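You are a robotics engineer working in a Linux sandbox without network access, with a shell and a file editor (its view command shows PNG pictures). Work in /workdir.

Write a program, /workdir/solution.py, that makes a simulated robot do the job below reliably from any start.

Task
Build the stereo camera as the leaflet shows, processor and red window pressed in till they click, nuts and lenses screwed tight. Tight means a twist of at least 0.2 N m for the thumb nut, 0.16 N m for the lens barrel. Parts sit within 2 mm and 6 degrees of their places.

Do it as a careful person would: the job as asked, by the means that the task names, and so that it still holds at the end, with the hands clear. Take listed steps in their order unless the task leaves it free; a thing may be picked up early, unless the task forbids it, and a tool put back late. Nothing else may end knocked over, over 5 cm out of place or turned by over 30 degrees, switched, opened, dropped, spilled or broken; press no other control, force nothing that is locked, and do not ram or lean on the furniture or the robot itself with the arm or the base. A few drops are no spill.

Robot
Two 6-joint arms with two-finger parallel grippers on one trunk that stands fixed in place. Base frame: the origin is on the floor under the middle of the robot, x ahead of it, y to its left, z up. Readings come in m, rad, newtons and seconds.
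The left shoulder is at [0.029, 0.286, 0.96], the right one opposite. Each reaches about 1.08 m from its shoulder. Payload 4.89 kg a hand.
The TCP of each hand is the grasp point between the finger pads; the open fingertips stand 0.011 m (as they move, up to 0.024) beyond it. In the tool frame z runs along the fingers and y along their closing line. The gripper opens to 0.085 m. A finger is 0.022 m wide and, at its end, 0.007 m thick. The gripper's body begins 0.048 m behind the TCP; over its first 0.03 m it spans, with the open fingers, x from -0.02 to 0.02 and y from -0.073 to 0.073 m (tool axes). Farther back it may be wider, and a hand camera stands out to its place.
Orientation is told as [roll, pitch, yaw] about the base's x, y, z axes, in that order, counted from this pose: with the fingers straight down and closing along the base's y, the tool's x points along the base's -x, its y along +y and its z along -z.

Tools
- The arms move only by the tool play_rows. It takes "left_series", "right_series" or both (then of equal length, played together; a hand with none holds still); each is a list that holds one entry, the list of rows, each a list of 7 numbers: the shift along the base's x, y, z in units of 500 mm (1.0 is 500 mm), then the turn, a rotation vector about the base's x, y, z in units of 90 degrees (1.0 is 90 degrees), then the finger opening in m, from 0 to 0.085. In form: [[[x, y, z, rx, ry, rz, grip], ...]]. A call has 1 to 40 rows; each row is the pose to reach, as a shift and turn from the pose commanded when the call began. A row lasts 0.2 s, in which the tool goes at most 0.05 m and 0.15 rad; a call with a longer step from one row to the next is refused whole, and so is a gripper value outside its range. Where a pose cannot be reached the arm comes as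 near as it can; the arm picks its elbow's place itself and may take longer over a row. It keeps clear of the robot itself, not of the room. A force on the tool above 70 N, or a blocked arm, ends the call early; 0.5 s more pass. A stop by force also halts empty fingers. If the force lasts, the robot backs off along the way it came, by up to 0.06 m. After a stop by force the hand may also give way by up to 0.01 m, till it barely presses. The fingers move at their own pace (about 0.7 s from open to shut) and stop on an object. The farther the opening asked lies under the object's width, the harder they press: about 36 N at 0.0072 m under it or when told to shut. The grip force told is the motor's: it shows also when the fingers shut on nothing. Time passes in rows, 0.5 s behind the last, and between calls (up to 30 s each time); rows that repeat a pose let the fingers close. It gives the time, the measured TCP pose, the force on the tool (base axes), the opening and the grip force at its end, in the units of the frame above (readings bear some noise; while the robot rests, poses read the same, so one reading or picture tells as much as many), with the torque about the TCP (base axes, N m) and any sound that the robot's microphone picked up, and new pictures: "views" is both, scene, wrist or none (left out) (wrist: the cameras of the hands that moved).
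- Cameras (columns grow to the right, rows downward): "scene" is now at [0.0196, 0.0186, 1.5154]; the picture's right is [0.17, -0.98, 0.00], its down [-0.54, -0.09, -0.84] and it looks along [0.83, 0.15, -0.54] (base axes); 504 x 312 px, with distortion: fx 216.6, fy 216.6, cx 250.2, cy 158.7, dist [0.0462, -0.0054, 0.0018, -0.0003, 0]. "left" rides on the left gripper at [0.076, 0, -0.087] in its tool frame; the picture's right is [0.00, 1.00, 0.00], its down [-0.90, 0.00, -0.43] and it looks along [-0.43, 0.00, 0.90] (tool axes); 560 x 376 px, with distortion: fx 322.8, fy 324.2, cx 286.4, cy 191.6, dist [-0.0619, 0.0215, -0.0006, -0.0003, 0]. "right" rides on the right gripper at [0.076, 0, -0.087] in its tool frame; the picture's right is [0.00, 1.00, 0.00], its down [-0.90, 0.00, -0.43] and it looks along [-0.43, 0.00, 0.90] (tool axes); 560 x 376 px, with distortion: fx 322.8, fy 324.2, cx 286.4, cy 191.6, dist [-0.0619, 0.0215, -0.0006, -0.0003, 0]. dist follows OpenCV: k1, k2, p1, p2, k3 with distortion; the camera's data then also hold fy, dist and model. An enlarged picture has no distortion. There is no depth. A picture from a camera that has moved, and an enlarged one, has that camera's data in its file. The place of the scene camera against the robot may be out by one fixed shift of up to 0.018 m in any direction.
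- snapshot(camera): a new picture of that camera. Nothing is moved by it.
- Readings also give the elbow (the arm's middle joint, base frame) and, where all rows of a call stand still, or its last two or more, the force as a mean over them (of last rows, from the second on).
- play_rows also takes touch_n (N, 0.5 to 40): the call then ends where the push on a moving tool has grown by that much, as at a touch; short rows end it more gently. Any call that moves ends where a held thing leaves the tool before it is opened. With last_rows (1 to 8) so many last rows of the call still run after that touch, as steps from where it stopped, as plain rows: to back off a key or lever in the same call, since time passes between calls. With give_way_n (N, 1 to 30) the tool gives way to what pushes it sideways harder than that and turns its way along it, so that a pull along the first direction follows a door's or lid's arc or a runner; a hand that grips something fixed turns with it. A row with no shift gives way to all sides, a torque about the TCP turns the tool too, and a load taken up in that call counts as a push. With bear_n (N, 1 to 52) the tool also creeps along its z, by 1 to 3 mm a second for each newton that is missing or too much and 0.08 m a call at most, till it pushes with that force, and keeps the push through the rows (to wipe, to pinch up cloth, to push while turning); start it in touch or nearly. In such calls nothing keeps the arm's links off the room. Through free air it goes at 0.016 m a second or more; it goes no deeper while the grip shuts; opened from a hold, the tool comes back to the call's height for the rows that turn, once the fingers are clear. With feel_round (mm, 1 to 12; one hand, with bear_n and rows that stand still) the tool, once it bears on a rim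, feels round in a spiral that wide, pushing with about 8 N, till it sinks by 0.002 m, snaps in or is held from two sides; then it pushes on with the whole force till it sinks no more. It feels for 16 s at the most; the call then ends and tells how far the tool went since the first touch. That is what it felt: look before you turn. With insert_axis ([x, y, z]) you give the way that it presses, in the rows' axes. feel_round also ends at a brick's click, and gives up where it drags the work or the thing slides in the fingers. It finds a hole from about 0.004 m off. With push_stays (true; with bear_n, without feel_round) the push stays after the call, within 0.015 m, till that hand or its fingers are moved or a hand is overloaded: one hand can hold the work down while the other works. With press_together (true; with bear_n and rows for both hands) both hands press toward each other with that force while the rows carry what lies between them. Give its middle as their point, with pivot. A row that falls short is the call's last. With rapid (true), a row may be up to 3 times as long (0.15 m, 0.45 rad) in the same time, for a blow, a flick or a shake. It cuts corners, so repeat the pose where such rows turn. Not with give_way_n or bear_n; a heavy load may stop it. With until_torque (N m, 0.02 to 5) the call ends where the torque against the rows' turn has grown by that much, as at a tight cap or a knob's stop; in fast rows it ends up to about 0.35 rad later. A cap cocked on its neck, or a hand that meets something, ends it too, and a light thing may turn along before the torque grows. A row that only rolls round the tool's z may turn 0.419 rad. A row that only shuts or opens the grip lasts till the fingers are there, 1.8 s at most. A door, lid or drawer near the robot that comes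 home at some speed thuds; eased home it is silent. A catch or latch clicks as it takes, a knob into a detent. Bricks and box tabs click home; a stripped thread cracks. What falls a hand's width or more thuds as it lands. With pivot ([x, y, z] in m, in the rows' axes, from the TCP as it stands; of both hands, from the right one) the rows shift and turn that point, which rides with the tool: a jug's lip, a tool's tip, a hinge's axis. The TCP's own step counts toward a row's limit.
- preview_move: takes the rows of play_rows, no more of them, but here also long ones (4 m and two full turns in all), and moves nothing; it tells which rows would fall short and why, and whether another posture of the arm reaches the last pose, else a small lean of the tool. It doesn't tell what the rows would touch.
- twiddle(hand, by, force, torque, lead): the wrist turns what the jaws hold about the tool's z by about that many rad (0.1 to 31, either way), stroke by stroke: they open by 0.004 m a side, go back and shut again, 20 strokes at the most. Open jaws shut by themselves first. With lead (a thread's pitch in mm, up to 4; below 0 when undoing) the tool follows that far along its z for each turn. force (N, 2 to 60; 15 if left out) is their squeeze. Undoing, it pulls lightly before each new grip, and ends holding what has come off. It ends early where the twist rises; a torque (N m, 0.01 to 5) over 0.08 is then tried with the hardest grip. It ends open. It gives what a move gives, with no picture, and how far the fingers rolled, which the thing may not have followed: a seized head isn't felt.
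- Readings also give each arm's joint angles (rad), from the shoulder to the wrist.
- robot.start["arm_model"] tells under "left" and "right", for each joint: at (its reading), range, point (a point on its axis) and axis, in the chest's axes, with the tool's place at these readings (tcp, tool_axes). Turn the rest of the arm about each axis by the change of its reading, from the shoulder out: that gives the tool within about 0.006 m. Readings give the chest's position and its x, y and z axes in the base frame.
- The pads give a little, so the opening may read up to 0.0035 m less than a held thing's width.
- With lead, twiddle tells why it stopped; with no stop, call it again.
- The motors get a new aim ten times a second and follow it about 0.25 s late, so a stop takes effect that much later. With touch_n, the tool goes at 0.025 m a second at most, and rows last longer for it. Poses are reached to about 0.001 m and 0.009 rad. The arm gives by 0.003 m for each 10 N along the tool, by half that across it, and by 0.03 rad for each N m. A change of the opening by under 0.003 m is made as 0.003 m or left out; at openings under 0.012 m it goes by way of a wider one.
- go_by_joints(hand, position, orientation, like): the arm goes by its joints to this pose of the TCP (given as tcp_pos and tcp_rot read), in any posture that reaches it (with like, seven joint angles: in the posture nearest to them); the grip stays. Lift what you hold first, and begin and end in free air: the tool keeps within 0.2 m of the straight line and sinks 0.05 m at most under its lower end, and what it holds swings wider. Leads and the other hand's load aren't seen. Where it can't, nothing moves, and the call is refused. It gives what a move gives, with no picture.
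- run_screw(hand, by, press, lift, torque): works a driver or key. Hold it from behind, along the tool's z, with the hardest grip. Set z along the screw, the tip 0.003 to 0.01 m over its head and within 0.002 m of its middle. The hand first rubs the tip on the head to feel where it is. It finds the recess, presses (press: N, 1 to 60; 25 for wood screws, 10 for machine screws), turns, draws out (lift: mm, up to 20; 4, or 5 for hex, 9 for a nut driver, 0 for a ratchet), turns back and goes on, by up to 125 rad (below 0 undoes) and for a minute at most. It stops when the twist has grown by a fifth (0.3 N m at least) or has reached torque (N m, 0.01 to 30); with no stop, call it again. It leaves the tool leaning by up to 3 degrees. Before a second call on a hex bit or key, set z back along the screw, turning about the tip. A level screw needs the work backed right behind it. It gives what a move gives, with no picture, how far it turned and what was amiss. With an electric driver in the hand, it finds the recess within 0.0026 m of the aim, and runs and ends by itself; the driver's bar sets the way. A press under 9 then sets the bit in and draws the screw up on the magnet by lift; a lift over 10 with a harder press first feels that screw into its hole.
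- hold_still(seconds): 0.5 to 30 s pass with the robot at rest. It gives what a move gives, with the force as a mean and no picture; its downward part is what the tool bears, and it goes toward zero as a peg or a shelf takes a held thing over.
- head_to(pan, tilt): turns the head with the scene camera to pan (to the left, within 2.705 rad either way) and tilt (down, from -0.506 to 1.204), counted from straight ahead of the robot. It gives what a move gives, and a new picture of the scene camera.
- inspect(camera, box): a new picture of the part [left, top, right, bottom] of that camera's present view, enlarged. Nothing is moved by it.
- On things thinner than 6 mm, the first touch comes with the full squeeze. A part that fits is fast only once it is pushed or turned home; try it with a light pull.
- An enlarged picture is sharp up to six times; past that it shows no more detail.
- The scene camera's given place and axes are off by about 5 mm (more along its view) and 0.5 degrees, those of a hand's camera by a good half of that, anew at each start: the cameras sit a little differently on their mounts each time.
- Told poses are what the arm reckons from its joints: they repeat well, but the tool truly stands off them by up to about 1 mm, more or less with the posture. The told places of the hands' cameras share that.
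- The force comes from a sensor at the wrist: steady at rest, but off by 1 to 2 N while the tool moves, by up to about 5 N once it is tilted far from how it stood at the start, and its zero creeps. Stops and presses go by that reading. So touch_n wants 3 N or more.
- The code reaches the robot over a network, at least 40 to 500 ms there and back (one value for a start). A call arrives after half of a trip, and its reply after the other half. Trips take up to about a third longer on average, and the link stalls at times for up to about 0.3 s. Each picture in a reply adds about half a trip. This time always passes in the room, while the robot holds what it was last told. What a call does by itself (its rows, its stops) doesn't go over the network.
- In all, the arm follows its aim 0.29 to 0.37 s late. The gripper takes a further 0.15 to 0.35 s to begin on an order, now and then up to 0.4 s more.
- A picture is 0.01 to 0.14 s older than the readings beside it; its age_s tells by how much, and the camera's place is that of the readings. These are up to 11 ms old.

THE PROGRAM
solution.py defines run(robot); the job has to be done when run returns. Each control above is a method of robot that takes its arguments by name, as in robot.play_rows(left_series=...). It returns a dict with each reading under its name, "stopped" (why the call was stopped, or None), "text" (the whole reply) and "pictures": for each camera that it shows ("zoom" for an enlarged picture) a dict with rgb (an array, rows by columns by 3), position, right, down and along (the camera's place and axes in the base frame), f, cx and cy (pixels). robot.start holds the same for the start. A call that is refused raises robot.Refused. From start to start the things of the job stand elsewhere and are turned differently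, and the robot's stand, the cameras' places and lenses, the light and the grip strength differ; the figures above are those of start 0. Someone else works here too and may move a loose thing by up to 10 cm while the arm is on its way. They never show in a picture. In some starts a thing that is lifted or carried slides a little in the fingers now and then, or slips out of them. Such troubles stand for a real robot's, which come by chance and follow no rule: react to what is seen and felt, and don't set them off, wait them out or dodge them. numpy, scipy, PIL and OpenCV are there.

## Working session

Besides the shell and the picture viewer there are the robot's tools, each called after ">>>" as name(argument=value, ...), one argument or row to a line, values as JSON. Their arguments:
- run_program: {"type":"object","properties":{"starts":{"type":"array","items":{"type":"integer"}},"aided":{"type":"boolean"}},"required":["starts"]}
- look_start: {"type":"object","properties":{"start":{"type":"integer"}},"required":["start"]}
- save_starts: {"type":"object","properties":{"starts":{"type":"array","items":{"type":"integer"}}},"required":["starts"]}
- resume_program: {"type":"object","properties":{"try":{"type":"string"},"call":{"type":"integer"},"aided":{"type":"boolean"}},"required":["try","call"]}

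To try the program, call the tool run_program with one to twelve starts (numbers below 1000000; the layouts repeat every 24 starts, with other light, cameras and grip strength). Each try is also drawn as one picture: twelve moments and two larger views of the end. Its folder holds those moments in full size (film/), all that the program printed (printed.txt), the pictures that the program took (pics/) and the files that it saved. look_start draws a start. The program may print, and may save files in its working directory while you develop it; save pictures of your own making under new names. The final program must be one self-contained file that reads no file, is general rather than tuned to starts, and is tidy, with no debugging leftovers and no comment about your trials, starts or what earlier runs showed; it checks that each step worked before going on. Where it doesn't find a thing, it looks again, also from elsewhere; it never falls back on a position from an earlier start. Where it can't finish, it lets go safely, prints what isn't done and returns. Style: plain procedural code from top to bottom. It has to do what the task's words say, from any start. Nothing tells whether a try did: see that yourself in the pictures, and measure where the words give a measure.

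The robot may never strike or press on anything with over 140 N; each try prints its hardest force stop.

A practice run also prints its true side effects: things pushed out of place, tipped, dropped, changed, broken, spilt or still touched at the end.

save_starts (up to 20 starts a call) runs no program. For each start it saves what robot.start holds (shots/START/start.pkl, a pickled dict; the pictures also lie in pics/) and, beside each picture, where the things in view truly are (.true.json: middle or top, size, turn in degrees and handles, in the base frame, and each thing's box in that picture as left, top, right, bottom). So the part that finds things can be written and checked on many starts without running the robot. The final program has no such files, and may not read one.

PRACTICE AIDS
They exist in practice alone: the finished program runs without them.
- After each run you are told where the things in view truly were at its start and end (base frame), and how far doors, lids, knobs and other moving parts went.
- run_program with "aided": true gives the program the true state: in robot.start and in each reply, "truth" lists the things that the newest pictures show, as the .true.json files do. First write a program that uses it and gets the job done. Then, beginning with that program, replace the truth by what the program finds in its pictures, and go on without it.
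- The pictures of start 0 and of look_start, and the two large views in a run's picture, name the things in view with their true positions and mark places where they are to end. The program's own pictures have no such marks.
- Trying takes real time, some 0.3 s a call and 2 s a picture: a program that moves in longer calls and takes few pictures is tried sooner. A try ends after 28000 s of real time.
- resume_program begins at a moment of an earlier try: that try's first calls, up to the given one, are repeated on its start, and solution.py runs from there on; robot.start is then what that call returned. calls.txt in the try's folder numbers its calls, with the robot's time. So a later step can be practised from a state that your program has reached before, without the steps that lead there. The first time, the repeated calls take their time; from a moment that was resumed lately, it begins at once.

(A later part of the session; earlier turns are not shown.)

```bash
cd /workdir; wc -l src/*.py; cat src/00_head.py src/10_models.py
```

```text
  118 src/00_head.py
  210 src/10_models.py
   92 src/20_vision.py
  127 src/30_arm.py
  151 src/40_look.py
  186 src/45_survey.py
  298 src/50_plan.py
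  133 src/60_handle.py
  261 src/70_build.py
 1576 total
"""Builds the stereo camera of the leaflet.

Lengths are in mm, angles in rad, and a pose is a 4 x 4 matrix in the robot's base frame.
"""
from functools import cache

import cv2
import numpy as np
from numpy import pi
from numpy.linalg import inv, norm
from scipy.ndimage import gaussian_filter1d
from scipy.sparse.csgraph import shortest_path
from scipy.spatial.transform import Rotation

X, Y, Z = np.eye(3)
DOWN = np.diag([-1.0, 1.0, -1.0, 1.0])
SIDES = {"left": 1, "right": -1}
TABLE = 740

bench = {}      # the robot, its newest readings and what is known of the table
hands = {}      # for each hand: its camera, the opening asked of it and what it holds
things = []     # the parts that were found: kind, pose and, once built in, the seat on the back plate


class Setback(Exception):
    """A step did not go as it should."""


# ---------------------------------------------------------------- Geometry

def frame(shift=(0, 0, 0), turn=(0, 0, 0)):
    pose = np.eye(4)
    pose[:3, :3] = Rotation.from_rotvec(turn).as_matrix()
    pose[:3, 3] = shift
    return pose


def carry(pose, points):
    return np.asarray(points, float) @ pose[:3, :3].T + pose[:3, 3]


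def twist(pose):
    """The shift and the rotation vector of a pose."""
    return np.r_[pose[:3, 3], Rotation.from_matrix(pose[:3, :3]).as_rotvec()]


def raised(pose, height):
    return frame(height * Z) @ pose


def yaw_of(pose):
    return np.arctan2(pose[1, 0], pose[0, 0])


def upright(pose, height):
    """The same place and yaw, but level and at this height."""
    return frame((*pose[:2, 3], height), yaw_of(pose) * Z)


def wrap(angle):
    return (angle + pi) % (2 * pi) - pi


def grid(spans, step):
    """The points of a grid that reaches so far to either side along each axis."""
    axes = [step * np.arange(-(span // step), span // step + 1) for span in spans]
    return np.stack(np.meshgrid(*axes), -1).reshape(-1, len(spans))


def block(sx, sy, low, high, at=(0, 0), radius=0):
    """An upright convex solid, as the planes that bound it: a box, grown sideways by a radius."""
    angles = np.arange(16) * pi / 8
    normals = np.column_stack([np.cos(angles), np.sin(angles)])
    reach = np.abs(normals) @ [sx / 2, sy / 2] + radius + normals @ at
    walls = np.column_stack([normals, np.zeros(16), -reach])
    return np.vstack([walls, [0, 0, 1, -high], [0, 0, -1, low]])


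def drum(radius, low, high, at=(0, 0)):
    return block(0, 0, low, high, at, radius)


def ends_of(solid):
    """The heights of a solid's bottom and top."""
    return solid[17, 3], -solid[16, 3]


def width_of(solid, direction):
    return -2 * solid[np.argmax(solid[:, :3] @ direction), 3]


def corners_of(solid):
    walls = np.stack([solid[:16], np.roll(solid[:16], 1, 0)], 1)
    return [(x, y, z) for x, y in np.linalg.solve(walls[..., :2], -walls[..., 3:])[..., 0] for z in ends_of(solid)]


def posed(solids, pose, grow=0):
    """The solids in a pose, with their walls moved out by grow; their ends only ever move in."""
    solids = np.asarray(solids) @ inv(pose)
    solids[..., 3] -= np.r_[np.full(16, grow), min(grow, 0), min(grow, 0)]
    return solids


def heights_over(solids, points):
    """For each solid, plane and point: how far the point lies outside the plane."""
    return solids[..., :3] @ points.T + solids[..., 3:]


def hidden(points, eye, solids):
    """Which points the solids hide from the eye."""
    start = heights_over(solids, points)
    change = heights_over(solids, eye[None]) - start
    crossing = -start / np.where(np.abs(change) < 1e-9, 1e-9, change)
    enter = np.where(change <= -1e-9, crossing, 0).max(1)
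    leave = np.where(change > -1e-9, crossing, 1).min(1)
    return (enter < leave).any(0)


# ---------------------------------------------------------------- What the parts look like
# An edge is sampled as rows of five vectors: the point, the edge's direction, the way out of the
# part, the way it has to face the camera to be seen, and the tint that is stronger inside than outside.

ANY = np.zeros(3)
LIGHT = np.ones(3) / 3
DARK = -LIGHT
RED = np.array([1, -1, 0])
GOLD = np.array([0.7, 0.3, -1])
GREEN = np.array([-1, 1.5, -0.7])
BLUE = np.array([-1, -0.2, 1.1])
PURPLE = np.array([0.4, -1.1, 0.6])
VIOLET = np.array([-0.3, -0.9, 1])
GREY = np.array([1.2, -1.4, 0.5])
REDDER, GREENER, BLUER = np.eye(3)
NEAR, FAR = 1, -1


def ring(radius, z, tint, at=(0, 0), side=0, hole=False):
    count = int(np.clip(5 * radius, 20, 60))
    angles = (np.arange(count) + 0.5) * 2 * pi / count
    radial = np.column_stack([np.cos(angles), np.sin(angles), np.zeros(count)])
    out = -radial if hole else radial
    return np.stack([radial * radius + [*at, z], np.cross(Z, radial), out, side * out, np.tile(tint, (count, 1))], 1)


def line(start, end, out, tint, side=0, step=2.0):
    start, end = np.array(start, float), np.array(end, float)
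    length = norm(end - start)
    count = max(2, round(length / step))
    points = start + np.outer((np.arange(count) + 0.5) / count, end - start)
    vectors = (end - start) / length, out, side * out, tint
    return np.stack([points, *(np.tile(vector, (count, 1)) for vector in vectors)], 1)


def rectangle(sx, sy, z, tint, at=(0, 0), side=0, step=2.0, trim=1.0):
    lines = []
    for out, along, across, length in ((X, Y, sx, sy), (-X, Y, sx, sy), (Y, X, sy, sx), (-Y, X, sy, sx)):
        middle, half = [*at, z] + out * across / 2, along * (length / 2 - trim)
        lines.append(line(middle - half, middle + half, out, tint, side, step))
    return np.concatenate(lines)


def plate_edges():
    edges = [rectangle(257.7, 57, 9, GREY, step=4, trim=3),
             ring(10.48, 17.2, DARK, (18, 0), FAR), ring(10.48, 10, DARK, (18, 0), NEAR),
             rectangle(18, 32, 11.25, DARK, (-19, 0), FAR), rectangle(18, 32, 10, DARK, (-19, 0), NEAR)]
    for s in (1, -1):
        edges += [rectangle(30.3, 30.3, 11.1, VIOLET, (55 * s, 0), FAR, trim=3),
                  rectangle(30.3, 30.3, 10, DARK, (55 * s, 0), NEAR, trim=3)]
        for z, side in ((10, NEAR), (16.35, FAR)):
            edges += [line((13.7 * s - 19, -10, z), (13.7 * s - 19, 10, z), s * X, DARK, side),
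                      line((-24, 21.7 * s, z), (-14, 21.7 * s, z), s * Y, DARK, side)]
    return edges


def plate_solids():
    solids = [block(258, 58, 0, 9), drum(10.5, 9, 17.2, (18, 0))]
    for s in (1, -1):
        solids += [drum(3, 9, 24, (113 * s, 0)), block(2.2, 23, 9, 16.3, (12.6 * s - 19, 0)),
                   block(13, 2.2, 9, 16.3, (-19, 20.6 * s))]
        solids += [drum(1.5, 9, 18, (x + 16.5 * s, 16.5 * s)) for x in (55, -55)]
    return solids


def processor_edges():
    edges = [rectangle(22, 37.8, z, PURPLE, side=side, step=1.3) for z, side in ((1.6, FAR), (0, NEAR))]
    for s in (1, -1):
        edges.append(line((7.84 * s, -11, 18.15), (7.84 * s, 11, 18.15), s * X, PURPLE, FAR))
        edges += [line((fin - 0.4, 13 * s, 18.15), (fin + 0.4, 13 * s, 18.15), s * Y, PURPLE, FAR)
                  for fin in 3.57 * np.arange(-2, 3)]
    return edges


def cover_edges():
    edges = [rectangle(160.2, 53.4, 27.9, BLUE, side=FAR, step=5, trim=4),
             rectangle(159.2, 52.3, 0, BLUE, side=NEAR, step=5, trim=4)]
    for x, outer, inner, top in ((55, 16.74, 12.6, 34.5), (-55, 16.74, 12.6, 34.5), (18, 10.94, 7.18, 31.5)):
        edges += [ring(outer, top, REDDER, (x, 0)), ring(inner, top - 0.6, REDDER, (x, 0), NEAR, hole=True),
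                  ring(inner + 0.4, top, REDDER, (x, 0), FAR, hole=True)]
    for s in (1, -1):
        edges.append(ring(3.53, 4.3, BLUER, (113 * s, 0), hole=True))
        for z, side in ((4.3, FAR), (0, NEAR)):
            edges.append(line((127 * s, -12, z), (127 * s, 12, z), s * X, BLUE, side))
            edges += [line((90 * s, 13.9 * t, z), (125 * s, 13.9 * t, z), t * Y, BLUE, side, 3) for t in (1, -1)]
    return edges


def part(name, edges, solids, radius, height, period, width, grip_at, grip_yaws=np.arange(24) * pi / 12):
    """The first two edges are the part's outline, the others are marks on it. The period is the turn after which
    it is the same again: 0 for a round one. It is held by its first solid, across its width, with the fingertips
    at the height grip_at and the tool at one of the yaws."""
    return {"name": name, "edges": np.concatenate(edges), "marks": np.concatenate(edges[2:]),
            "solids": np.array(solids), "corners": np.concatenate([corners_of(solid) for solid in solids]),
            "radius": radius, "height": height, "period": period, "long": radius > 100,
            "width": width, "grip_at": grip_at, "grip_yaws": grip_yaws}


PARTS = {
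    "plate": part("back plate", plate_edges(), plate_solids(), 132, 24, 2 * pi, 58, 2, (0, pi)),
    "processor": part("processor", processor_edges(), [block(16, 26, 1.6, 18), block(22, 38, 0, 1.6)],
                      22, 18.5, pi, 16, 7.5, (pi / 2, -pi / 2)),
    "projector": part("dot projector",
                      [ring(7.07, 22.5, GOLD, side=FAR), ring(6.98, 0.2, GOLD, side=NEAR),
                       ring(3.97, 24.1, GOLD, hole=True)],
                      [drum(7, 0, 24)], 7, 24, 0, 14, 10),
    "board": part("sensor board",
                  [rectangle(40.63, 40.63, 1.6, GREEN, side=FAR), rectangle(40.83, 40.83, 0, GREEN, side=NEAR),
                   ring(12.5, 13.1, -GREENER, side=FAR), ring(12.5, 1.6, -GREENER, side=NEAR),
                   ring(3.1, 1.65, RED, (16.53, 16.53)), ring(3.1, 1.65, RED, (-16.53, -16.53))],
                  [drum(12.5, 0, 13.4), block(41, 41, 0, 1.6)], 29, 13.6, pi, 25, 4),
    "filter": part("filter cell",
                   [ring(9.06, 12.75, RED, side=FAR), ring(8.96, 0.56, RED, side=NEAR),
                    ring(6.55, 13.4, RED, hole=True)],
                   [drum(9, 0, 13.5)], 9, 14, 0, 18, 7),
    "cover": part("front cover", cover_edges(),
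                  [block(160, 54, 0, 28.5), block(254, 28, 0, 4.3), drum(16.7, 0, 34.5, (55, 0)),
                   drum(16.7, 0, 34.5, (-55, 0)), drum(11, 0, 31.5, (18, 0))],
                  128, 35, 2 * pi, 54, 6, (0, pi)),
    "nut": part("thumb nut",
                [ring(12.24, 15.18, GREY, side=FAR), ring(12.82, 14.8, GREY, side=NEAR),
                 ring(3.49, 15, LIGHT, side=FAR, hole=True), ring(3.49, 14.6, LIGHT, side=NEAR, hole=True)],
                [drum(12.8, 5, 14.8), drum(8, 0, 5)], 13, 15, 0, 25.5, 4),
    "window": part("red window",
                   [ring(11.03, 14.3, RED, side=FAR), ring(11, 3.82, RED, side=NEAR), ring(6.98, 16.1, RED, hole=True)],
                   [drum(11, 4, 15), drum(7, 0, 4)], 11, 16, 0, 22, 7),
    "lens": part("lens barrel",
                 [ring(15.4, 32.7, DARK, side=FAR), ring(15.96, 6, DARK, side=NEAR),
                  ring(15.73, 28.95, LIGHT, side=NEAR), ring(15.73, 30.45, DARK, side=NEAR)],
                 [drum(16, 6, 32.5), drum(12.5, 0, 6)], 16.5, 33, 0, 32.6, 17.5),
}
# Each part's colour against the table's, as logarithms: of red over green, of blue over green, and of brightness.
COLOURS = {"plate": (0.15, 0.1, 0), "processor": (0.55, 0.87, -0.8), "projector": (0.24, -0.68, -0.55),
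           "board": (-0.58, -0.32, -0.65), "filter": (0.7, -0.7, -0.5), "cover": (-0.26, 0.38, -0.35),
           "nut": (0.15, 0.1, 0), "window": (1.1, 0.02, -0.7), "lens": (0.12, 0.1, -1.1)}
TUMBLING = ("processor", "projector", "filter", "nut", "window", "lens")


def top_up(pose):
    return pose[2, 2] > 0.84


def contour(kind, pose, eye):
    """The edges to look for: the part's own while its top faces up, else the rims and flanks of its solids."""
    model = PARTS[kind]
    if top_up(pose) or kind not in TUMBLING:
        return model["edges"]
    side, edges = np.cross(Z, carry(inv(pose), eye)), [model["marks"]]
    for solid in model["solids"]:
        sx, sy, (low, high) = width_of(solid, X), width_of(solid, Y), ends_of(solid)
        if model["period"]:
            edges += [rectangle(sx, sy, z, ANY) for z in (low, high)]
            flanks = [(s * sx * X + t * sy * Y) / 2 for s in (1, -1) for t in (1, -1)]
        else:
            edges += [ring(sx / 2 - 0.2, z, ANY) for z in (low + 0.2, high - 0.2)]
            flanks = [s * sx / 2 * side / norm(side) for s in (1, -1)]
        edges += [line(flank + low * Z, flank + high * Z, flank / norm(flank), ANY, step=1.3) for flank in flanks]
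    return np.concatenate(edges)


# The leaflet's steps. For each: the part, its place along the back plate, and heights above the table of its
# underside: where it clears what it goes into, under which it has found its way in, where it comes to
# rest, and where it is home.
STEPS = [dict(zip(("kind", "x", "over", "entered", "rest", "home"), step)) for step in (
    ("processor", -19, 19.5, 15.2, 13.1, 12),
    ("projector", 18, 20.5, 14.5, 10, 10),
    ("board", 55, 21, 16, 12, 12),
    ("board", -55, 21, 16, 12, 12),
    ("filter", 55, 28.5, 23.3, 21.1, 21.1),
    ("filter", -55, 28.5, 23.3, 21.1, 21.1),
    ("cover", 0, 38, 20, 10, 10),
    ("nut", 113, 27, 22.8, 21.3, 14.3),
    ("nut", -113, 27, 22.8, 21.3, 14.3),
    ("window", 18, 45, 41, 39, 37.9),
    ("lens", 55, 47.5, 43.8, 42.5, 38.5),
    ("lens", -55, 47.5, 43.8, 42.5, 38.5))]
PRESSED = {"processor": 18.4, "window": 15.7}     # the height of the face to press on
SCREWED = {"nut": 0.2, "lens": 0.16}            # the twist that counts as tight, in N m
PITCH = 1


def tip_reach(opening):
    """How far the fingertips stand beyond the TCP."""
    return np.interp(opening, [20, 40, 60, 72, 85], [24.2, 22.6, 19.0, 15.7, 10.95])


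def finger_edges(opening):
    tip, inner = tip_reach(opening), opening / 2
    edges = []
    for s in (1, -1):
        edges += [line((10.95, s * (inner + 1.55), tip - 36), (10.95, s * (inner + 1.55), tip - 8), -s * Y, LIGHT),
                  line((10.95, s * (inner + 6.58), tip - 33), (10.95, s * (inner + 6.58), tip - 13), s * Y, LIGHT),
                  line((-10.95, s * inner, tip - 36), (-10.95, s * inner, tip - 8), -s * Y, DARK),
                  line((-4, s * inner, tip), (4, s * inner, tip), -s * Y, DARK, step=1.3),
                  line((9.5, s * (inner + 1.5), tip - 1.28), (9.5, s * (inner + 5.8), tip - 1.28), Z, DARK, step=0.5),
                  line((10.95, s * (inner + 2.2), tip - 37.4), (10.95, s * (inner + 5.8), tip - 37.4), -Z, LIGHT,
                       step=0.7)]
    return np.concatenate(edges)


def finger_boxes(opening):
    """The fingers and their knuckles, as boxes from corner to corner in the tool's frame."""
    tip, inner = tip_reach(opening), opening / 2
    return [((-width, s * inner, tip - back), (width, s * (inner + thick), tip - front))
            for width, thick, front, back in ((11, 6.5, 0, 6.5), (11, 13, 6.5, 38), (14, 27, 38, 65)) for s in (1, -1)]


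BODY_BOXES = [((-20, -73, -78), (20, 73, -48)), ((-45, -45, -200), (45, 45, -78)), ((40, -30, -130), (100, 30, -72))]
```

```bash
cd /workdir; cat src/20_vision.py src/30_arm.py
```

```text
# ---------------------------------------------------------------- Measuring a part by its edges

def project(view, points):
    """Where points show in a view, and how far off they are."""
    seen = carry(inv(view["pose"]), points)
    depth = np.maximum(seen[..., 2], 1.0)
    return view["centre"] + view["f"] * seen[..., :2] / depth[..., None], depth


def sample(image, at):
    return cv2.remap(image, at.astype(np.float32), None, cv2.INTER_LINEAR, borderMode=cv2.BORDER_REPLICATE)


def outline(edges, pose, view):
    """Where the edges show in a view, and the outward normal of each there."""
    at, along, out = (project(view, carry(pose, edges[:, 0] + step))[0]
                      for step in (0, 0.1 * edges[:, 1], 0.1 * edges[:, 2]))
    normal = (along - at)[:, ::-1] * [1, -1]
    normal *= (np.sign(np.sum(normal * (out - at), 1)) / (norm(normal, axis=1) + 1e-12))[:, None]
    return at, normal


def in_sight(edges, pose, view, solids):
    """The edges that face the camera, lie in the picture and are not behind one of the solids."""
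    points, eye = carry(pose, edges[:, 0]), view["pose"][:3, 3]
    rays = (eye - points) @ pose[:3, :3]
    facing = np.sum(edges[:, 3] * rays, 1) > 0.03 * norm(rays, axis=1)
    at = project(view, points)[0]
    inside = np.all((at > 6) & (at < np.array(view["image"].shape[1::-1]) - 7), 1)
    return edges[(facing | ~edges[:, 3].any(1)) & inside & ~hidden(points, eye, solids)]


def strength(change, edges):
    """How well a change of colour from outside to inside speaks for each edge."""
    return np.where(edges[:, 4].any(1), np.einsum("snc,nc->sn", change, edges[:, 4]), norm(change, axis=2) / 1.7)


def search(sights, poses, shifts, grain):
    """Of these poses, each moved by each shift, the one whose edges agree best with the views, and its score."""
    scores = np.tile(-0.3 * norm(shifts, axis=1), (len(poses), 1))
    for view, edges in sights:
        scale = view["f"] / project(view, carry(poses[0], edges[:, 0].mean(0)))[1]
        image = cv2.GaussianBlur(view["image"], (0, 0), max(0.4 * grain * scale, 0.3))
        for score, pose in zip(scores, poses):
            across = outline(edges, pose, view)[1] * max(0.7 * grain * scale, 1)
            at = project(view, carry(pose, edges[:, 0]) + shifts[:, None])[0]
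            change = sample(image, at - across) - sample(image, at + across)
            score += np.sum(np.tanh(strength(change, edges) / 25) - 0.4, 1)
    best_pose, best_shift = np.unravel_index(scores.argmax(), scores.shape)
    return frame(shifts[best_shift]) @ poses[best_pose], scores.max()


def match(view, edges, pose, reach):
    """Looks across each edge for its step in the picture: gives the points, their pixels and their normals."""
    at, normal = outline(edges, pose, view)
    span = reach * view["f"] / np.median(project(view, carry(pose, edges[:, 0]))[1])
    steps = 0.5 * np.arange(-int(2 * span) - 5, int(2 * span) + 6)
    profiles = sample(view["image"], at + steps[:, None, None] * normal)
    slope = strength(-8 * gaussian_filter1d(profiles, 2.0, axis=0, order=1, mode="nearest"), edges).T
    before, here, after = slope[:, :-2], slope[:, 1:-1], slope[:, 2:]
    merit = np.where((here >= before) & (here > after), here, 0) * np.exp(-0.5 * (steps[1:-1] / (0.8 * span + 1)) ** 2)
    offset = steps[1:-1] + 0.25 * (before - after) / np.minimum(before - 2 * here + after, -1e-9)
    offset = np.take_along_axis(offset, merit.argmax(1)[:, None], 1)
    found = merit.max(1) > np.where(edges[:, 4].any(1), 3, 6)
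    return edges[found, 0], (at + offset * normal)[found], normal[found]


def fit(sights, pose, slack, prior):
    """Fits the pose to the views, within the slack (three shifts, three turns) of the prior one.
    Gives the pose and the share of the edges that were found where it puts them."""
    slack = np.array(slack, float)
    pixel = max(project(view, pose[:3, 3])[1] / view["f"] for view, _ in sights)
    tolerance = max(0.3, 0.9 * pixel)
    for reach in tolerance * np.array([5, 3.3, 2, 1.3]):
        matches = [(view, *match(view, edges, pose, reach)) for view, edges in sights]
        for _ in range(4):
            slopes, misses = [], []
            for view, points, pixels, normals in matches:
                to_camera = inv(view["pose"]) @ pose
                seen = carry(to_camera, points)
                ray = seen[:, :2] / seen[:, 2:]
                misses.append(np.sum((ray - (pixels - view["centre"]) / view["f"]) * normals, 1) * seen[:, 2])
                push = np.column_stack([normals, -np.sum(normals * ray, 1)]) @ to_camera[:3, :3]
                slopes.append(np.hstack([push, np.cross(points, push)]))
            slopes, misses = np.concatenate(slopes), np.concatenate(misses)
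            weighted = slopes.T / (tolerance * (1 + (misses / max(reach / 4, 0.3)) ** 2)) ** 2
            step = np.linalg.solve(weighted @ slopes + np.diag(slack ** -2),
                                   -weighted @ misses - twist(inv(prior) @ pose) / slack ** 2)
            pose = pose @ frame(step[:3], step[3:])
    return pose, np.sum(np.abs(misses) < tolerance) / sum(len(edges) for _, edges in sights)


# ---------------------------------------------------------------- Moving the arms

def call(control, **arguments):
    try:
        reply = getattr(bench["robot"], control)(**arguments)
    except bench["robot"].Refused as refusal:
        raise Setback(f"{control} was refused: {refusal}")
    sounds = reply["text"].partition("heard:")[2]
    bench["clicked"] |= "snap" in sounds or "click" in sounds
    if "left_tcp_pos" in reply:
        bench["readings"] = reply
        for hand, state in hands.items():
            if state["load"]:
                state["load"]["pose"] = tool(hand) @ state["in_hand"]
    return reply


def reading(hand, name):
    return np.array(bench["readings"][f"{hand}_{name}"], float)


def gap_of(hand):
    return 1000 * reading(hand, "opening")


def tool(hand):
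    turn = Rotation.from_euler("xyz", reading(hand, "tcp_rot")).as_rotvec()
    return frame(1000 * reading(hand, "tcp_pos"), turn) @ DOWN


def aim(hand):
    """The pose last commanded, from which rows are counted."""
    return hands[hand]["aim"]


def posture(hand, pose):
    """For a pose of the tool: how far the arm stays short of its full stretch and of the table, its heading
    and the wrist's roll."""
    wrist = carry(pose, -242 * Z) - hands[hand]["shoulder"]
    heading = np.arctan2(wrist[1], wrist[0]) + SIDES[hand] * np.arcsin(134 / max(norm(wrist[:2]), 134))
    across = np.array([-np.sin(heading), np.cos(heading), 0])
    link = np.cross(pose[:3, 2], across)
    link /= norm(link)
    joint = wrist - 100 * link - (wrist @ across) * across
    slack = min(816.8 - norm(joint), joint[2] + hands[hand]["shoulder"][2] - TABLE - 100)
    return slack, heading, np.arctan2(-link @ pose[:3, 1], -link @ pose[:3, 0])


def coordinates(hand, pose):
    """A pose as place, lean and yaw, with the yaw counted the way that the wrist can get there."""
    axis = np.cross(-Z, pose[:3, 2])
    lean = axis * np.arccos(min(-pose[2, 2], 1.0)) / (norm(axis) + 1e-12)
    _, heading, roll = posture(hand, pose)
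    yaw = heading + roll + wrap(yaw_of(frame(turn=-lean) @ pose @ DOWN) - heading - roll)
    return np.r_[pose[:3, 3], lean, yaw]


def pose_at(station):
    """The pose that has these coordinates."""
    return frame(station[:3], station[3:6]) @ frame(turn=station[6] * Z) @ DOWN


def play(hand, poses, **options):
    """Takes the tool through the poses, a row each."""
    start, turn, rows = aim(hand), np.zeros(3), []
    for pose in poses:
        short = twist(pose @ inv(start))[3:]
        turn = short if norm(short - turn) < pi else short * (1 - 2 * pi / norm(short))
        rows.append([*(pose - start)[:3, 3] / 500, *turn / (pi / 2), hands[hand]["opening"] / 1000])
    reply = call("play_rows", **{f"{hand}_series": [rows]}, **options)
    told, real, stopped = poses[-1].copy(), tool(hand), reply["stopped"]
    if norm(twist(told @ inv(real))[3:]) > 0.03 or stopped and "row's line" not in stopped:
        told = real
    miss = (real - told)[:3, 3]
    told[:3, 3] += miss * np.where(np.abs(miss) > 1.3, 1, 0.3)
    hands[hand]["aim"] = told
    load = hands[hand]["load"]
    if load and ("left the tool" in (stopped or "") or gap_of(hand) < PARTS[load["kind"]]["width"] - 5):
        let_go(hand, FINGER_ROOM)
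        lose(load)
        raise Setback(f"the {PARTS[load['kind']]['name']} slipped out of the fingers")
    return reply


def move(hand, goal, pace=45, **options):
    """Goes straight to the goal, by at most pace mm a row, and tells whether nothing stopped it."""
    start, end = coordinates(hand, aim(hand)), coordinates(hand, goal)
    way = end - start
    count = int(max(norm(way[:3]) / pace, (norm(way[3:6]) + abs(way[6])) / 0.13)) + 1
    speeds = np.r_[0.25, 0.6, np.ones(count - 1), 0.5, 0.15] if count > 1 and pace > 10 else np.ones(count)
    stations = start + np.outer(np.r_[np.cumsum(speeds) / speeds.sum(), 1], way)
    poses = [pose_at(station) for station in stations]
    for rows in np.array_split(np.array(poses), len(poses) // 41 + 1):
        if play(hand, rows, **options)["stopped"]:
            return False
    return True


def set_fingers(hand, opening):
    hands[hand]["opening"] = float(np.clip(opening, 0, 85))
    play(hand, [aim(hand)] * 3)


def let_go(hand, room):
    load, hands[hand]["load"] = hands[hand]["load"], None
    set_fingers(hand, max(PARTS[load["kind"]]["width"], gap_of(hand)) + room)


def bear(hand, force):
    """Pushes along the fingers with this force for a moment."""
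    play(hand, [aim(hand)] * 10, bear_n=force)


def roll_of(hand):
    return posture(hand, tool(hand))[2]


def spin(hand, start, end, pace, lead=0, **options):
    """From the start pose, rolls the wrist to the end by at most pace a row, rising by the lead for each turn.
    Tells what stopped it, if anything."""
    angle = end - roll_of(hand)
    speeds = np.r_[0, 0, np.minimum([0.05, 0.15, 0.3], pace), np.full(int(abs(angle) / pace), pace)]
    turns = angle * np.cumsum(speeds) / speeds.sum()
    poses = [raised(start @ frame(turn=-turn * Z), lead * turn / (2 * pi)) for turn in turns]
    return play(hand, poses, **options)["stopped"]
```

```bash
cd /workdir; cat src/40_look.py src/45_survey.py
```

```text
# ---------------------------------------------------------------- Keeping track of the parts

CELL = 10
CELLS = grid((400, 700, 0), CELL).reshape(141, 81, 3) + (800, 0, TABLE)     # the map of the table, a row for each y


def cells_at(points):
    """The columns and rows of the map at these points."""
    cells = np.round((points[..., :2] - CELLS[0, 0, :2]) / CELL)
    return np.clip(cells, 0, np.array(CELLS.shape[1::-1]) - 1).astype(np.int32)


def name_of(thing):
    return PARTS[thing["kind"]]["name"]


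def height_of(thing):
    return thing["pose"][2, 3] - TABLE


def hull(thing):
    return carry(thing["pose"], PARTS[thing["kind"]]["corners"])


def distance_to(thing, points):
    """How near the points come to the thing, seen from above."""
    footprint = cv2.convexHull(hull(thing)[:, :2].astype(np.float32))
    return min(-cv2.pointPolygonTest(footprint, point[:2].tolist(), True) for point in points)


def block_out(bare, thing):
    cv2.fillConvexPoly(bare, cv2.convexHull(cells_at(hull(thing))), 0)


def forget(thing):
    things[:] = [other for other in things if other is not thing]


def lose(thing):
    """Notes that it is no longer known how the thing lies, and where to look for it."""
    forget(thing)
    block_out(bench["bare"], thing)
    bench["lost"][thing["kind"]] = thing["pose"]


def loose(kind):
    return [thing for thing in things if thing["kind"] == kind and thing["seat"] is None]


def built(kind, x):
    """The part of this kind that sits at this place along the back plate, if there is one."""
    return next((thing for thing in things if thing["kind"] == kind and thing["seat"] is not None
                 and abs(thing["seat"][0, 3] - x) < 10), None)


def missing(kind):
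    return sum(thing["kind"] == kind for thing in things) < max(1, sum(step["kind"] == kind for step in STEPS))


def fallen(thing):
    """Whether the thing is loose, but does not stand upright on the table."""
    return thing["seat"] is None and (thing["pose"][2, 2] < 0.99 or height_of(thing) > 3)


def update(thing, pose):
    """Notes the thing's pose. The back plate and all that is built in go together."""
    thing["pose"] = pose
    if thing["seat"] is not None:
        bench["work"] = pose @ inv(thing["seat"])
        for other in things:
            if other["seat"] is not None:
                other["pose"] = bench["work"] @ other["seat"]


def solids_around(thing=None):
    solids = [posed(PARTS[other["kind"]]["solids"], other["pose"]) for other in things if other is not thing]
    return np.concatenate([np.zeros((0, 18, 4)), *solids])


# ---------------------------------------------------------------- Looking closely

def zoom(hand, point, radius):
    """An enlarged view from the hand's camera that shows at least the radius around the point."""
    camera, size = dict(hands[hand], pose=tool(hand) @ hands[hand]["mount"]), hands[hand]["size"]
    at, depth = project(camera, point)
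    half = size * np.clip(radius * camera["f"] / depth / size[1], 1 / 12, 1 / 2)
    at = np.clip(at, half, size - half)
    picture = call("inspect", camera=hand, box=[int(edge) for edge in (*at - half, *at + half)])["pictures"]["zoom"]
    fingers = [block(abs(b[0] - a[0]), abs(b[1] - a[1]), a[2], b[2], ((a[0] + b[0]) / 2, (a[1] + b[1]) / 2))
               for a, b in finger_boxes(gap_of(hand))]
    return {"image": cv2.GaussianBlur(picture["rgb"].astype(np.float32), (0, 0), 0.8), "pose": camera["pose"],
            "f": picture["f"], "centre": np.array([picture["cx"], picture["cy"]]),
            "fingers": posed(fingers, tool(hand), 0.7)}


def close_up(hand, thing, margin):
    model = PARTS[thing["kind"]]
    radius = min(model["radius"] + model["height"] / 4 + margin, 70)
    return zoom(hand, carry(thing["pose"], model["height"] / 2 * Z), radius)


def calibrate(hand):
    """Finds how the camera really sits on the hand from where it sees the fingers, and tells whether it could."""
    pose, edges = tool(hand), finger_edges(gap_of(hand))
    views = [zoom(hand, carry(pose, (0, 46 * s, -8)), 24) for s in (1, -1)]
    sights = [(view, in_sight(edges, pose, view, np.zeros((0, 1, 4)))) for view in views]
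    shifts = grid((8, 8, 16), 1) @ views[0]["pose"][:3, :3].T
    seen = search([(view, edges[::2]) for view, edges in sights], [pose], shifts, 1)[0]
    seen, share = fit(sights, seen, (10, 10, 10, 0.01, 0.01, 0.01), seen)
    if share > 0.7:
        hands[hand]["mount"] = inv(seen) @ views[0]["pose"]
    return share > 0.7


def shown(thing, pose, view):
    """Those edges of the thing that the view should show if it had this pose."""
    solids = [posed(PARTS[thing["kind"]]["solids"], pose, -0.7), view["fingers"]]
    for other in things:
        if other is not thing:
            joined = thing["seat"] is not None and other["seat"] is not None
            place = pose @ inv(thing["seat"]) @ other["seat"] if joined else other["pose"]
            solids.append(posed(PARTS[other["kind"]]["solids"], place, 1.2))
    return in_sight(contour(thing["kind"], pose, view["pose"][:3, 3]), pose, view, np.concatenate(solids))


def measure(thing, view, pose, span, swing=0.1, rise=0.3, tilt=0.004):
    """Fits the thing to the view, after a search of span mm and swing rad around the pose. Rise and tilt tell
    how unsure its height and level are. Gives its pose and the share of the edges that bear it out."""
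    swing = swing if PARTS[thing["kind"]]["period"] else 0
    slack = (3, 3, rise, tilt, tilt, 0.1 if swing else 1e-4)
    for grain in (4, 2, 1, 0):
        edges = shown(thing, pose, view)
        if len(edges) < 12:
            return pose, 0
        if grain and span > grain ** 2 - 2:
            step = grain / norm(edges[:, 0, :2], axis=1).max()
            poses = [pose @ frame(turn=turn * Z) for turn in grid([swing], step)]
            pose = search([(view, edges[::grain])], poses, grid((span, span, 0), grain), grain)[0]
            span, swing = min(span, grain), min(swing, step)
    return fit([(view, edges)], pose, slack, pose)


def locate(thing, view, span=8, swing=0.1):
    """Measures the thing near where it should stand, and tells whether it is there."""
    level = TABLE if thing["seat"] is None else TABLE + thing["seat"][2, 3]
    pose, share = measure(thing, view, upright(thing["pose"], level), span, swing)
    if share > 0.55:
        update(thing, pose)
    return share > 0.55


# ---------------------------------------------------------------- Finding the parts that stand on the table

def colours(image):
    """The colour of each pixel against the table's green."""
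    logs = np.log(image + 10)
    colour = np.dstack([logs[..., ::2] - logs[..., 1:2], logs.mean(2)])
    green = (colour[..., 0] < -0.08) & (colour[..., 1] < 0) & (image[..., 1] > 50)
    return colour - (np.median(colour[green], 0) if green.mean() > 0.02 else (-0.15, -0.1, 5))


def off_table(image):
    colour = colours(image)
    return (norm(colour[..., :2], axis=2) > 0.11) | (colour[..., 2] < -0.8)


def coloured_like(image, kind):
    weights = np.array([1, 1, 0.2])
    return norm((colours(image) - COLOURS[kind]) * weights, axis=2) < 0.45 * norm(COLOURS[kind] * weights)


def silhouette(view, thing, margin):
    at, depth = project(view, hull(thing))
    shape, border = np.zeros(view["image"].shape[:2], np.uint8), cv2.convexHull(at.round().astype(np.int32))
    if depth.min() > 30:
        cv2.fillConvexPoly(shape, border, 1)
        cv2.polylines(shape, [border], True, 1, 1 + int(2 * margin * view["f"] / depth.mean()))
    return shape > 0


def on_level(view, pixels, level):
    """The points at this height that the pixels show."""
    rays = np.column_stack([(pixels - view["centre"]) / view["f"], np.ones(len(pixels))]) @ view["pose"][:3, :3].T
    return view["pose"][:3, 3] + rays * (level - view["pose"][2, 3]) / np.minimum(rays[:, 2:], -0.1)


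def extent(view, blob):
    """The pose of a blob, with x along its longer side, and its length."""
    points = on_level(view, np.argwhere(blob)[:, ::-1], TABLE + 10)
    middle, sides, angle = cv2.minAreaRect(points[:, :2].astype(np.float32))
    return frame((*middle, TABLE + 10), (np.radians(angle) + (sides[0] < sides[1]) * pi / 2) * Z), max(sides)


def identify(hand, view, place, length):
    """The upright part that makes a blob of this length at this place in the view, if there is one."""
    if 200 < length < 330:
        guesses = [(kind, yaw_of(place) + flip, 0.1) for kind in ("plate", "cover") for flip in (0, pi)]
    elif 10 < length < 85:
        guesses = [(kind, yaw, pi / 4 + 0.1) for kind, model in PARTS.items()
                   if 0.2 < model["radius"] / length < 1.2 for yaw in np.arange(0, model["period"] or 1, pi / 2)]
    else:
        return None
    closer, middle = zoom(hand, place[:3, 3], length / 2 + 12), project(view, place[:3, 3])[0]
    best, found = 0.76, None
    for kind, yaw, swing in guesses:
        thing = {"kind": kind, "seat": None}
        guess = frame(on_level(view, middle[None], TABLE + PARTS[kind]["height"] / 2)[0], yaw * Z)
        thing["pose"], share = measure(thing, closer, upright(guess, TABLE), 10, swing)
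        if share > best:
            best, found = share, thing
    return found


def look_around(hand):
    """Brings what is known of the parts and of the bare table up to date with all that the hand's camera shows.
    Gives the places where something lies that is no upright part."""
    view = zoom(hand, tool(hand)[:3, 3], np.inf)
    taken = off_table(view["image"])
    for thing in [thing for thing in things if thing["seat"] is None]:
        shape = silhouette(view, thing, 0)
        whole = shape.sum() > 30 and not shape[[0, -1]].any() and not shape[:, [0, -1]].any()
        if whole and taken[shape].mean() < 0.15:
            forget(thing)
    strange, places = np.zeros_like(taken), []
    while True:
        for thing in things:
            taken &= ~silhouette(view, thing, 6)
        count, labels, boxes, _ = cv2.connectedComponentsWithStats((taken & ~strange).astype(np.uint8))
        whole = np.all((boxes[:, :2] > 0) & (boxes[:, :2] + boxes[:, 2:4] < taken.shape[::-1]), 1)
        blobs = [label for label in range(1, count) if whole[label] and boxes[label, 4] > 25]
        if not blobs:
            break
        blob = labels == max(blobs, key=lambda label: boxes[label, 4])
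        place, length = extent(view, blob)
        found = identify(hand, view, place, length)
        if found and not any(norm((found["pose"] - thing["pose"])[:2, 3]) < 12 for thing in things):
            things.append(found)
        else:
            strange |= blob
            if 10 < length < 330 and place[0, 3] < 1080 and abs(place[1, 3]) < 570:
                places.append(place)
    at = project(view, CELLS)[0]
    state = sample(np.where(strange, 1, np.where(taken, 0, 2)).astype(np.float32), at)
    inside = np.all((at > 2) & (at < np.array(taken.shape[::-1]) - 3), 2)
    bench["bare"][inside & (state == 2)] = 1
    bench["bare"][inside & (state == 1)] = 0
    return places


# ---------------------------------------------------------------- Making out a part that has fallen

def clearance(points):
    """How far the points lie outside all known parts."""
    return heights_over(solids_around(), points).max(1).min(0, initial=np.inf)


def likely_points(kind, views, place):
    """Up to four points around the place, outside the known parts, at which all the views show the part's colour."""
    model = PARTS[kind]
    if model["long"]:
        return [np.r_[place[:2, 3], TABLE + 32]]
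    points, found = grid((80, 80, 32), 4) + (*place[:2, 3], TABLE + 36), []
    free = clearance(points)
    votes = (free > 3) & (np.minimum(free, points[:, 2] - TABLE) < 22)
    for view in views:
        at, depth = project(view, points)
        size, patches = min(model["radius"], 16) * view["f"] / depth.mean(), view["patches"].astype(np.float32)
        spots = cv2.GaussianBlur(patches, (0, 0), 0.6 * size) - cv2.GaussianBlur(patches, (0, 0), 2 * size)
        votes = votes * np.maximum(sample(np.pad(spots[1:-1, 1:-1], 1), at[None])[0], 0)
    while len(found) < 4 and votes.max() > 0.08 ** len(views):
        found.append(points[votes.argmax()])
        votes[norm((points - found[-1])[:, :2], axis=1) < 22] = 0
    return found


def slanted(kind, yaw):
    """The attitudes of a part that lies top up, level or propped on something; a long one keeps about its yaw."""
    model = PARTS[kind]
    if model["long"]:
        yaws = [yaw + flip + swing for flip in (0, pi) for swing in grid([0.3], 0.06)[:, 0]]
    else:
        yaws = np.arange(0, model["period"] or 0.1, 0.3)
    most = np.array([0.45, min(0.45, 12 / model["radius"]), 0])
    slants = [np.zeros(3)] + [most * frame(turn=way * pi / 3 * Z)[:3, 0] for way in range(6)]
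    return [frame(turn=yaw * Z) @ frame(turn=slant) for yaw in yaws for slant in slants]


def tumbled(kind):
    """The attitudes of a part that leans far over, lies on its side or is upside down."""
    period, ways = PARTS[kind]["period"], np.arange(18) * pi / 9
    return [frame(turn=way * Z) @ frame(turn=tilt * Y) @ frame(turn=yaw * Z)
            for tilt in (0.8, pi / 2, pi) for way in ways[:None if tilt < pi else 9 if period else 1]
            for yaw in np.arange(0, period or 0.1, pi / 2)]


def believable(thing, views, share):
    """Whether enough edges bear the thing's pose out, its colour shows there and it is not inside another part."""
    needed = 0.5 if thing["kind"] not in TUMBLING else 0.74 if top_up(thing["pose"]) else 0.35
    patches = np.concatenate([view["patches"][silhouette(view, thing, 0)] for view in views])
    middle = carry(thing["pose"], [PARTS[thing["kind"]]["height"] / 2 * Z])
    return share > needed and patches.mean() > 0.2 and clearance(middle)[0] > 2


def best_attitude(thing, views, point, attitudes):
    """Tries the thing in each attitude around the point. Gives the best pose that can be believed, if there is
    one, after the share of the edges that bear it out."""
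    model, starts, fits = PARTS[thing["kind"]], [], [(0, 0, None)]
    span, grain = np.clip(model["radius"] / 2, 6, 20), np.clip(model["radius"] / 8, 2, 4)
    shifts, skip = grid((span, span, 16 if model["long"] else 10), grain), 1 + int(model["radius"] / 25)
    for attitude in attitudes:
        pose = frame(point) @ attitude @ frame(-model["height"] / 2 * Z)
        sights = [(view, shown(thing, pose, view)[::skip]) for view in views]
        starts.append(search([sight for sight in sights if len(sight[1])], [pose], shifts, grain))
    for pose, _ in sorted(starts, key=lambda start: -start[1])[:6]:
        for _ in range(3):
            sights = [(view, edges) for view in views if len(edges := shown(thing, pose, view)) > 8]
            if len(sights) < 2:
                break
            pose, share = fit(sights, pose, (5, 5, 5, 0.15, 0.15, 0.15 if model["period"] else 1e-4), pose)
        else:
            if believable(dict(thing, pose=pose), views, share):
                fits.append(((share - 0.25) * sum(len(edges) for _, edges in sights), share, pose))
    return max(fits, key=lambda entry: entry[0])[1:]


def make_out(kind, views, place):
    """The part of this kind that the views show around the place, however it lies, if there is one."""
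    thing, fits = {"kind": kind, "seat": None}, [(0, None)]
    views = [dict(view, patches=coloured_like(view["image"], kind)) for view in views]
    for point in likely_points(kind, views, place):
        for attitudes in [slanted(kind, yaw_of(place))] + [tumbled(kind)] * (kind in TUMBLING):
            if max(share for share, _ in fits) < 0.74:
                fits.append(best_attitude(thing, views, point, attitudes))
    share, pose = max(fits, key=lambda entry: entry[0])
    return dict(thing, pose=pose) if share else None
```

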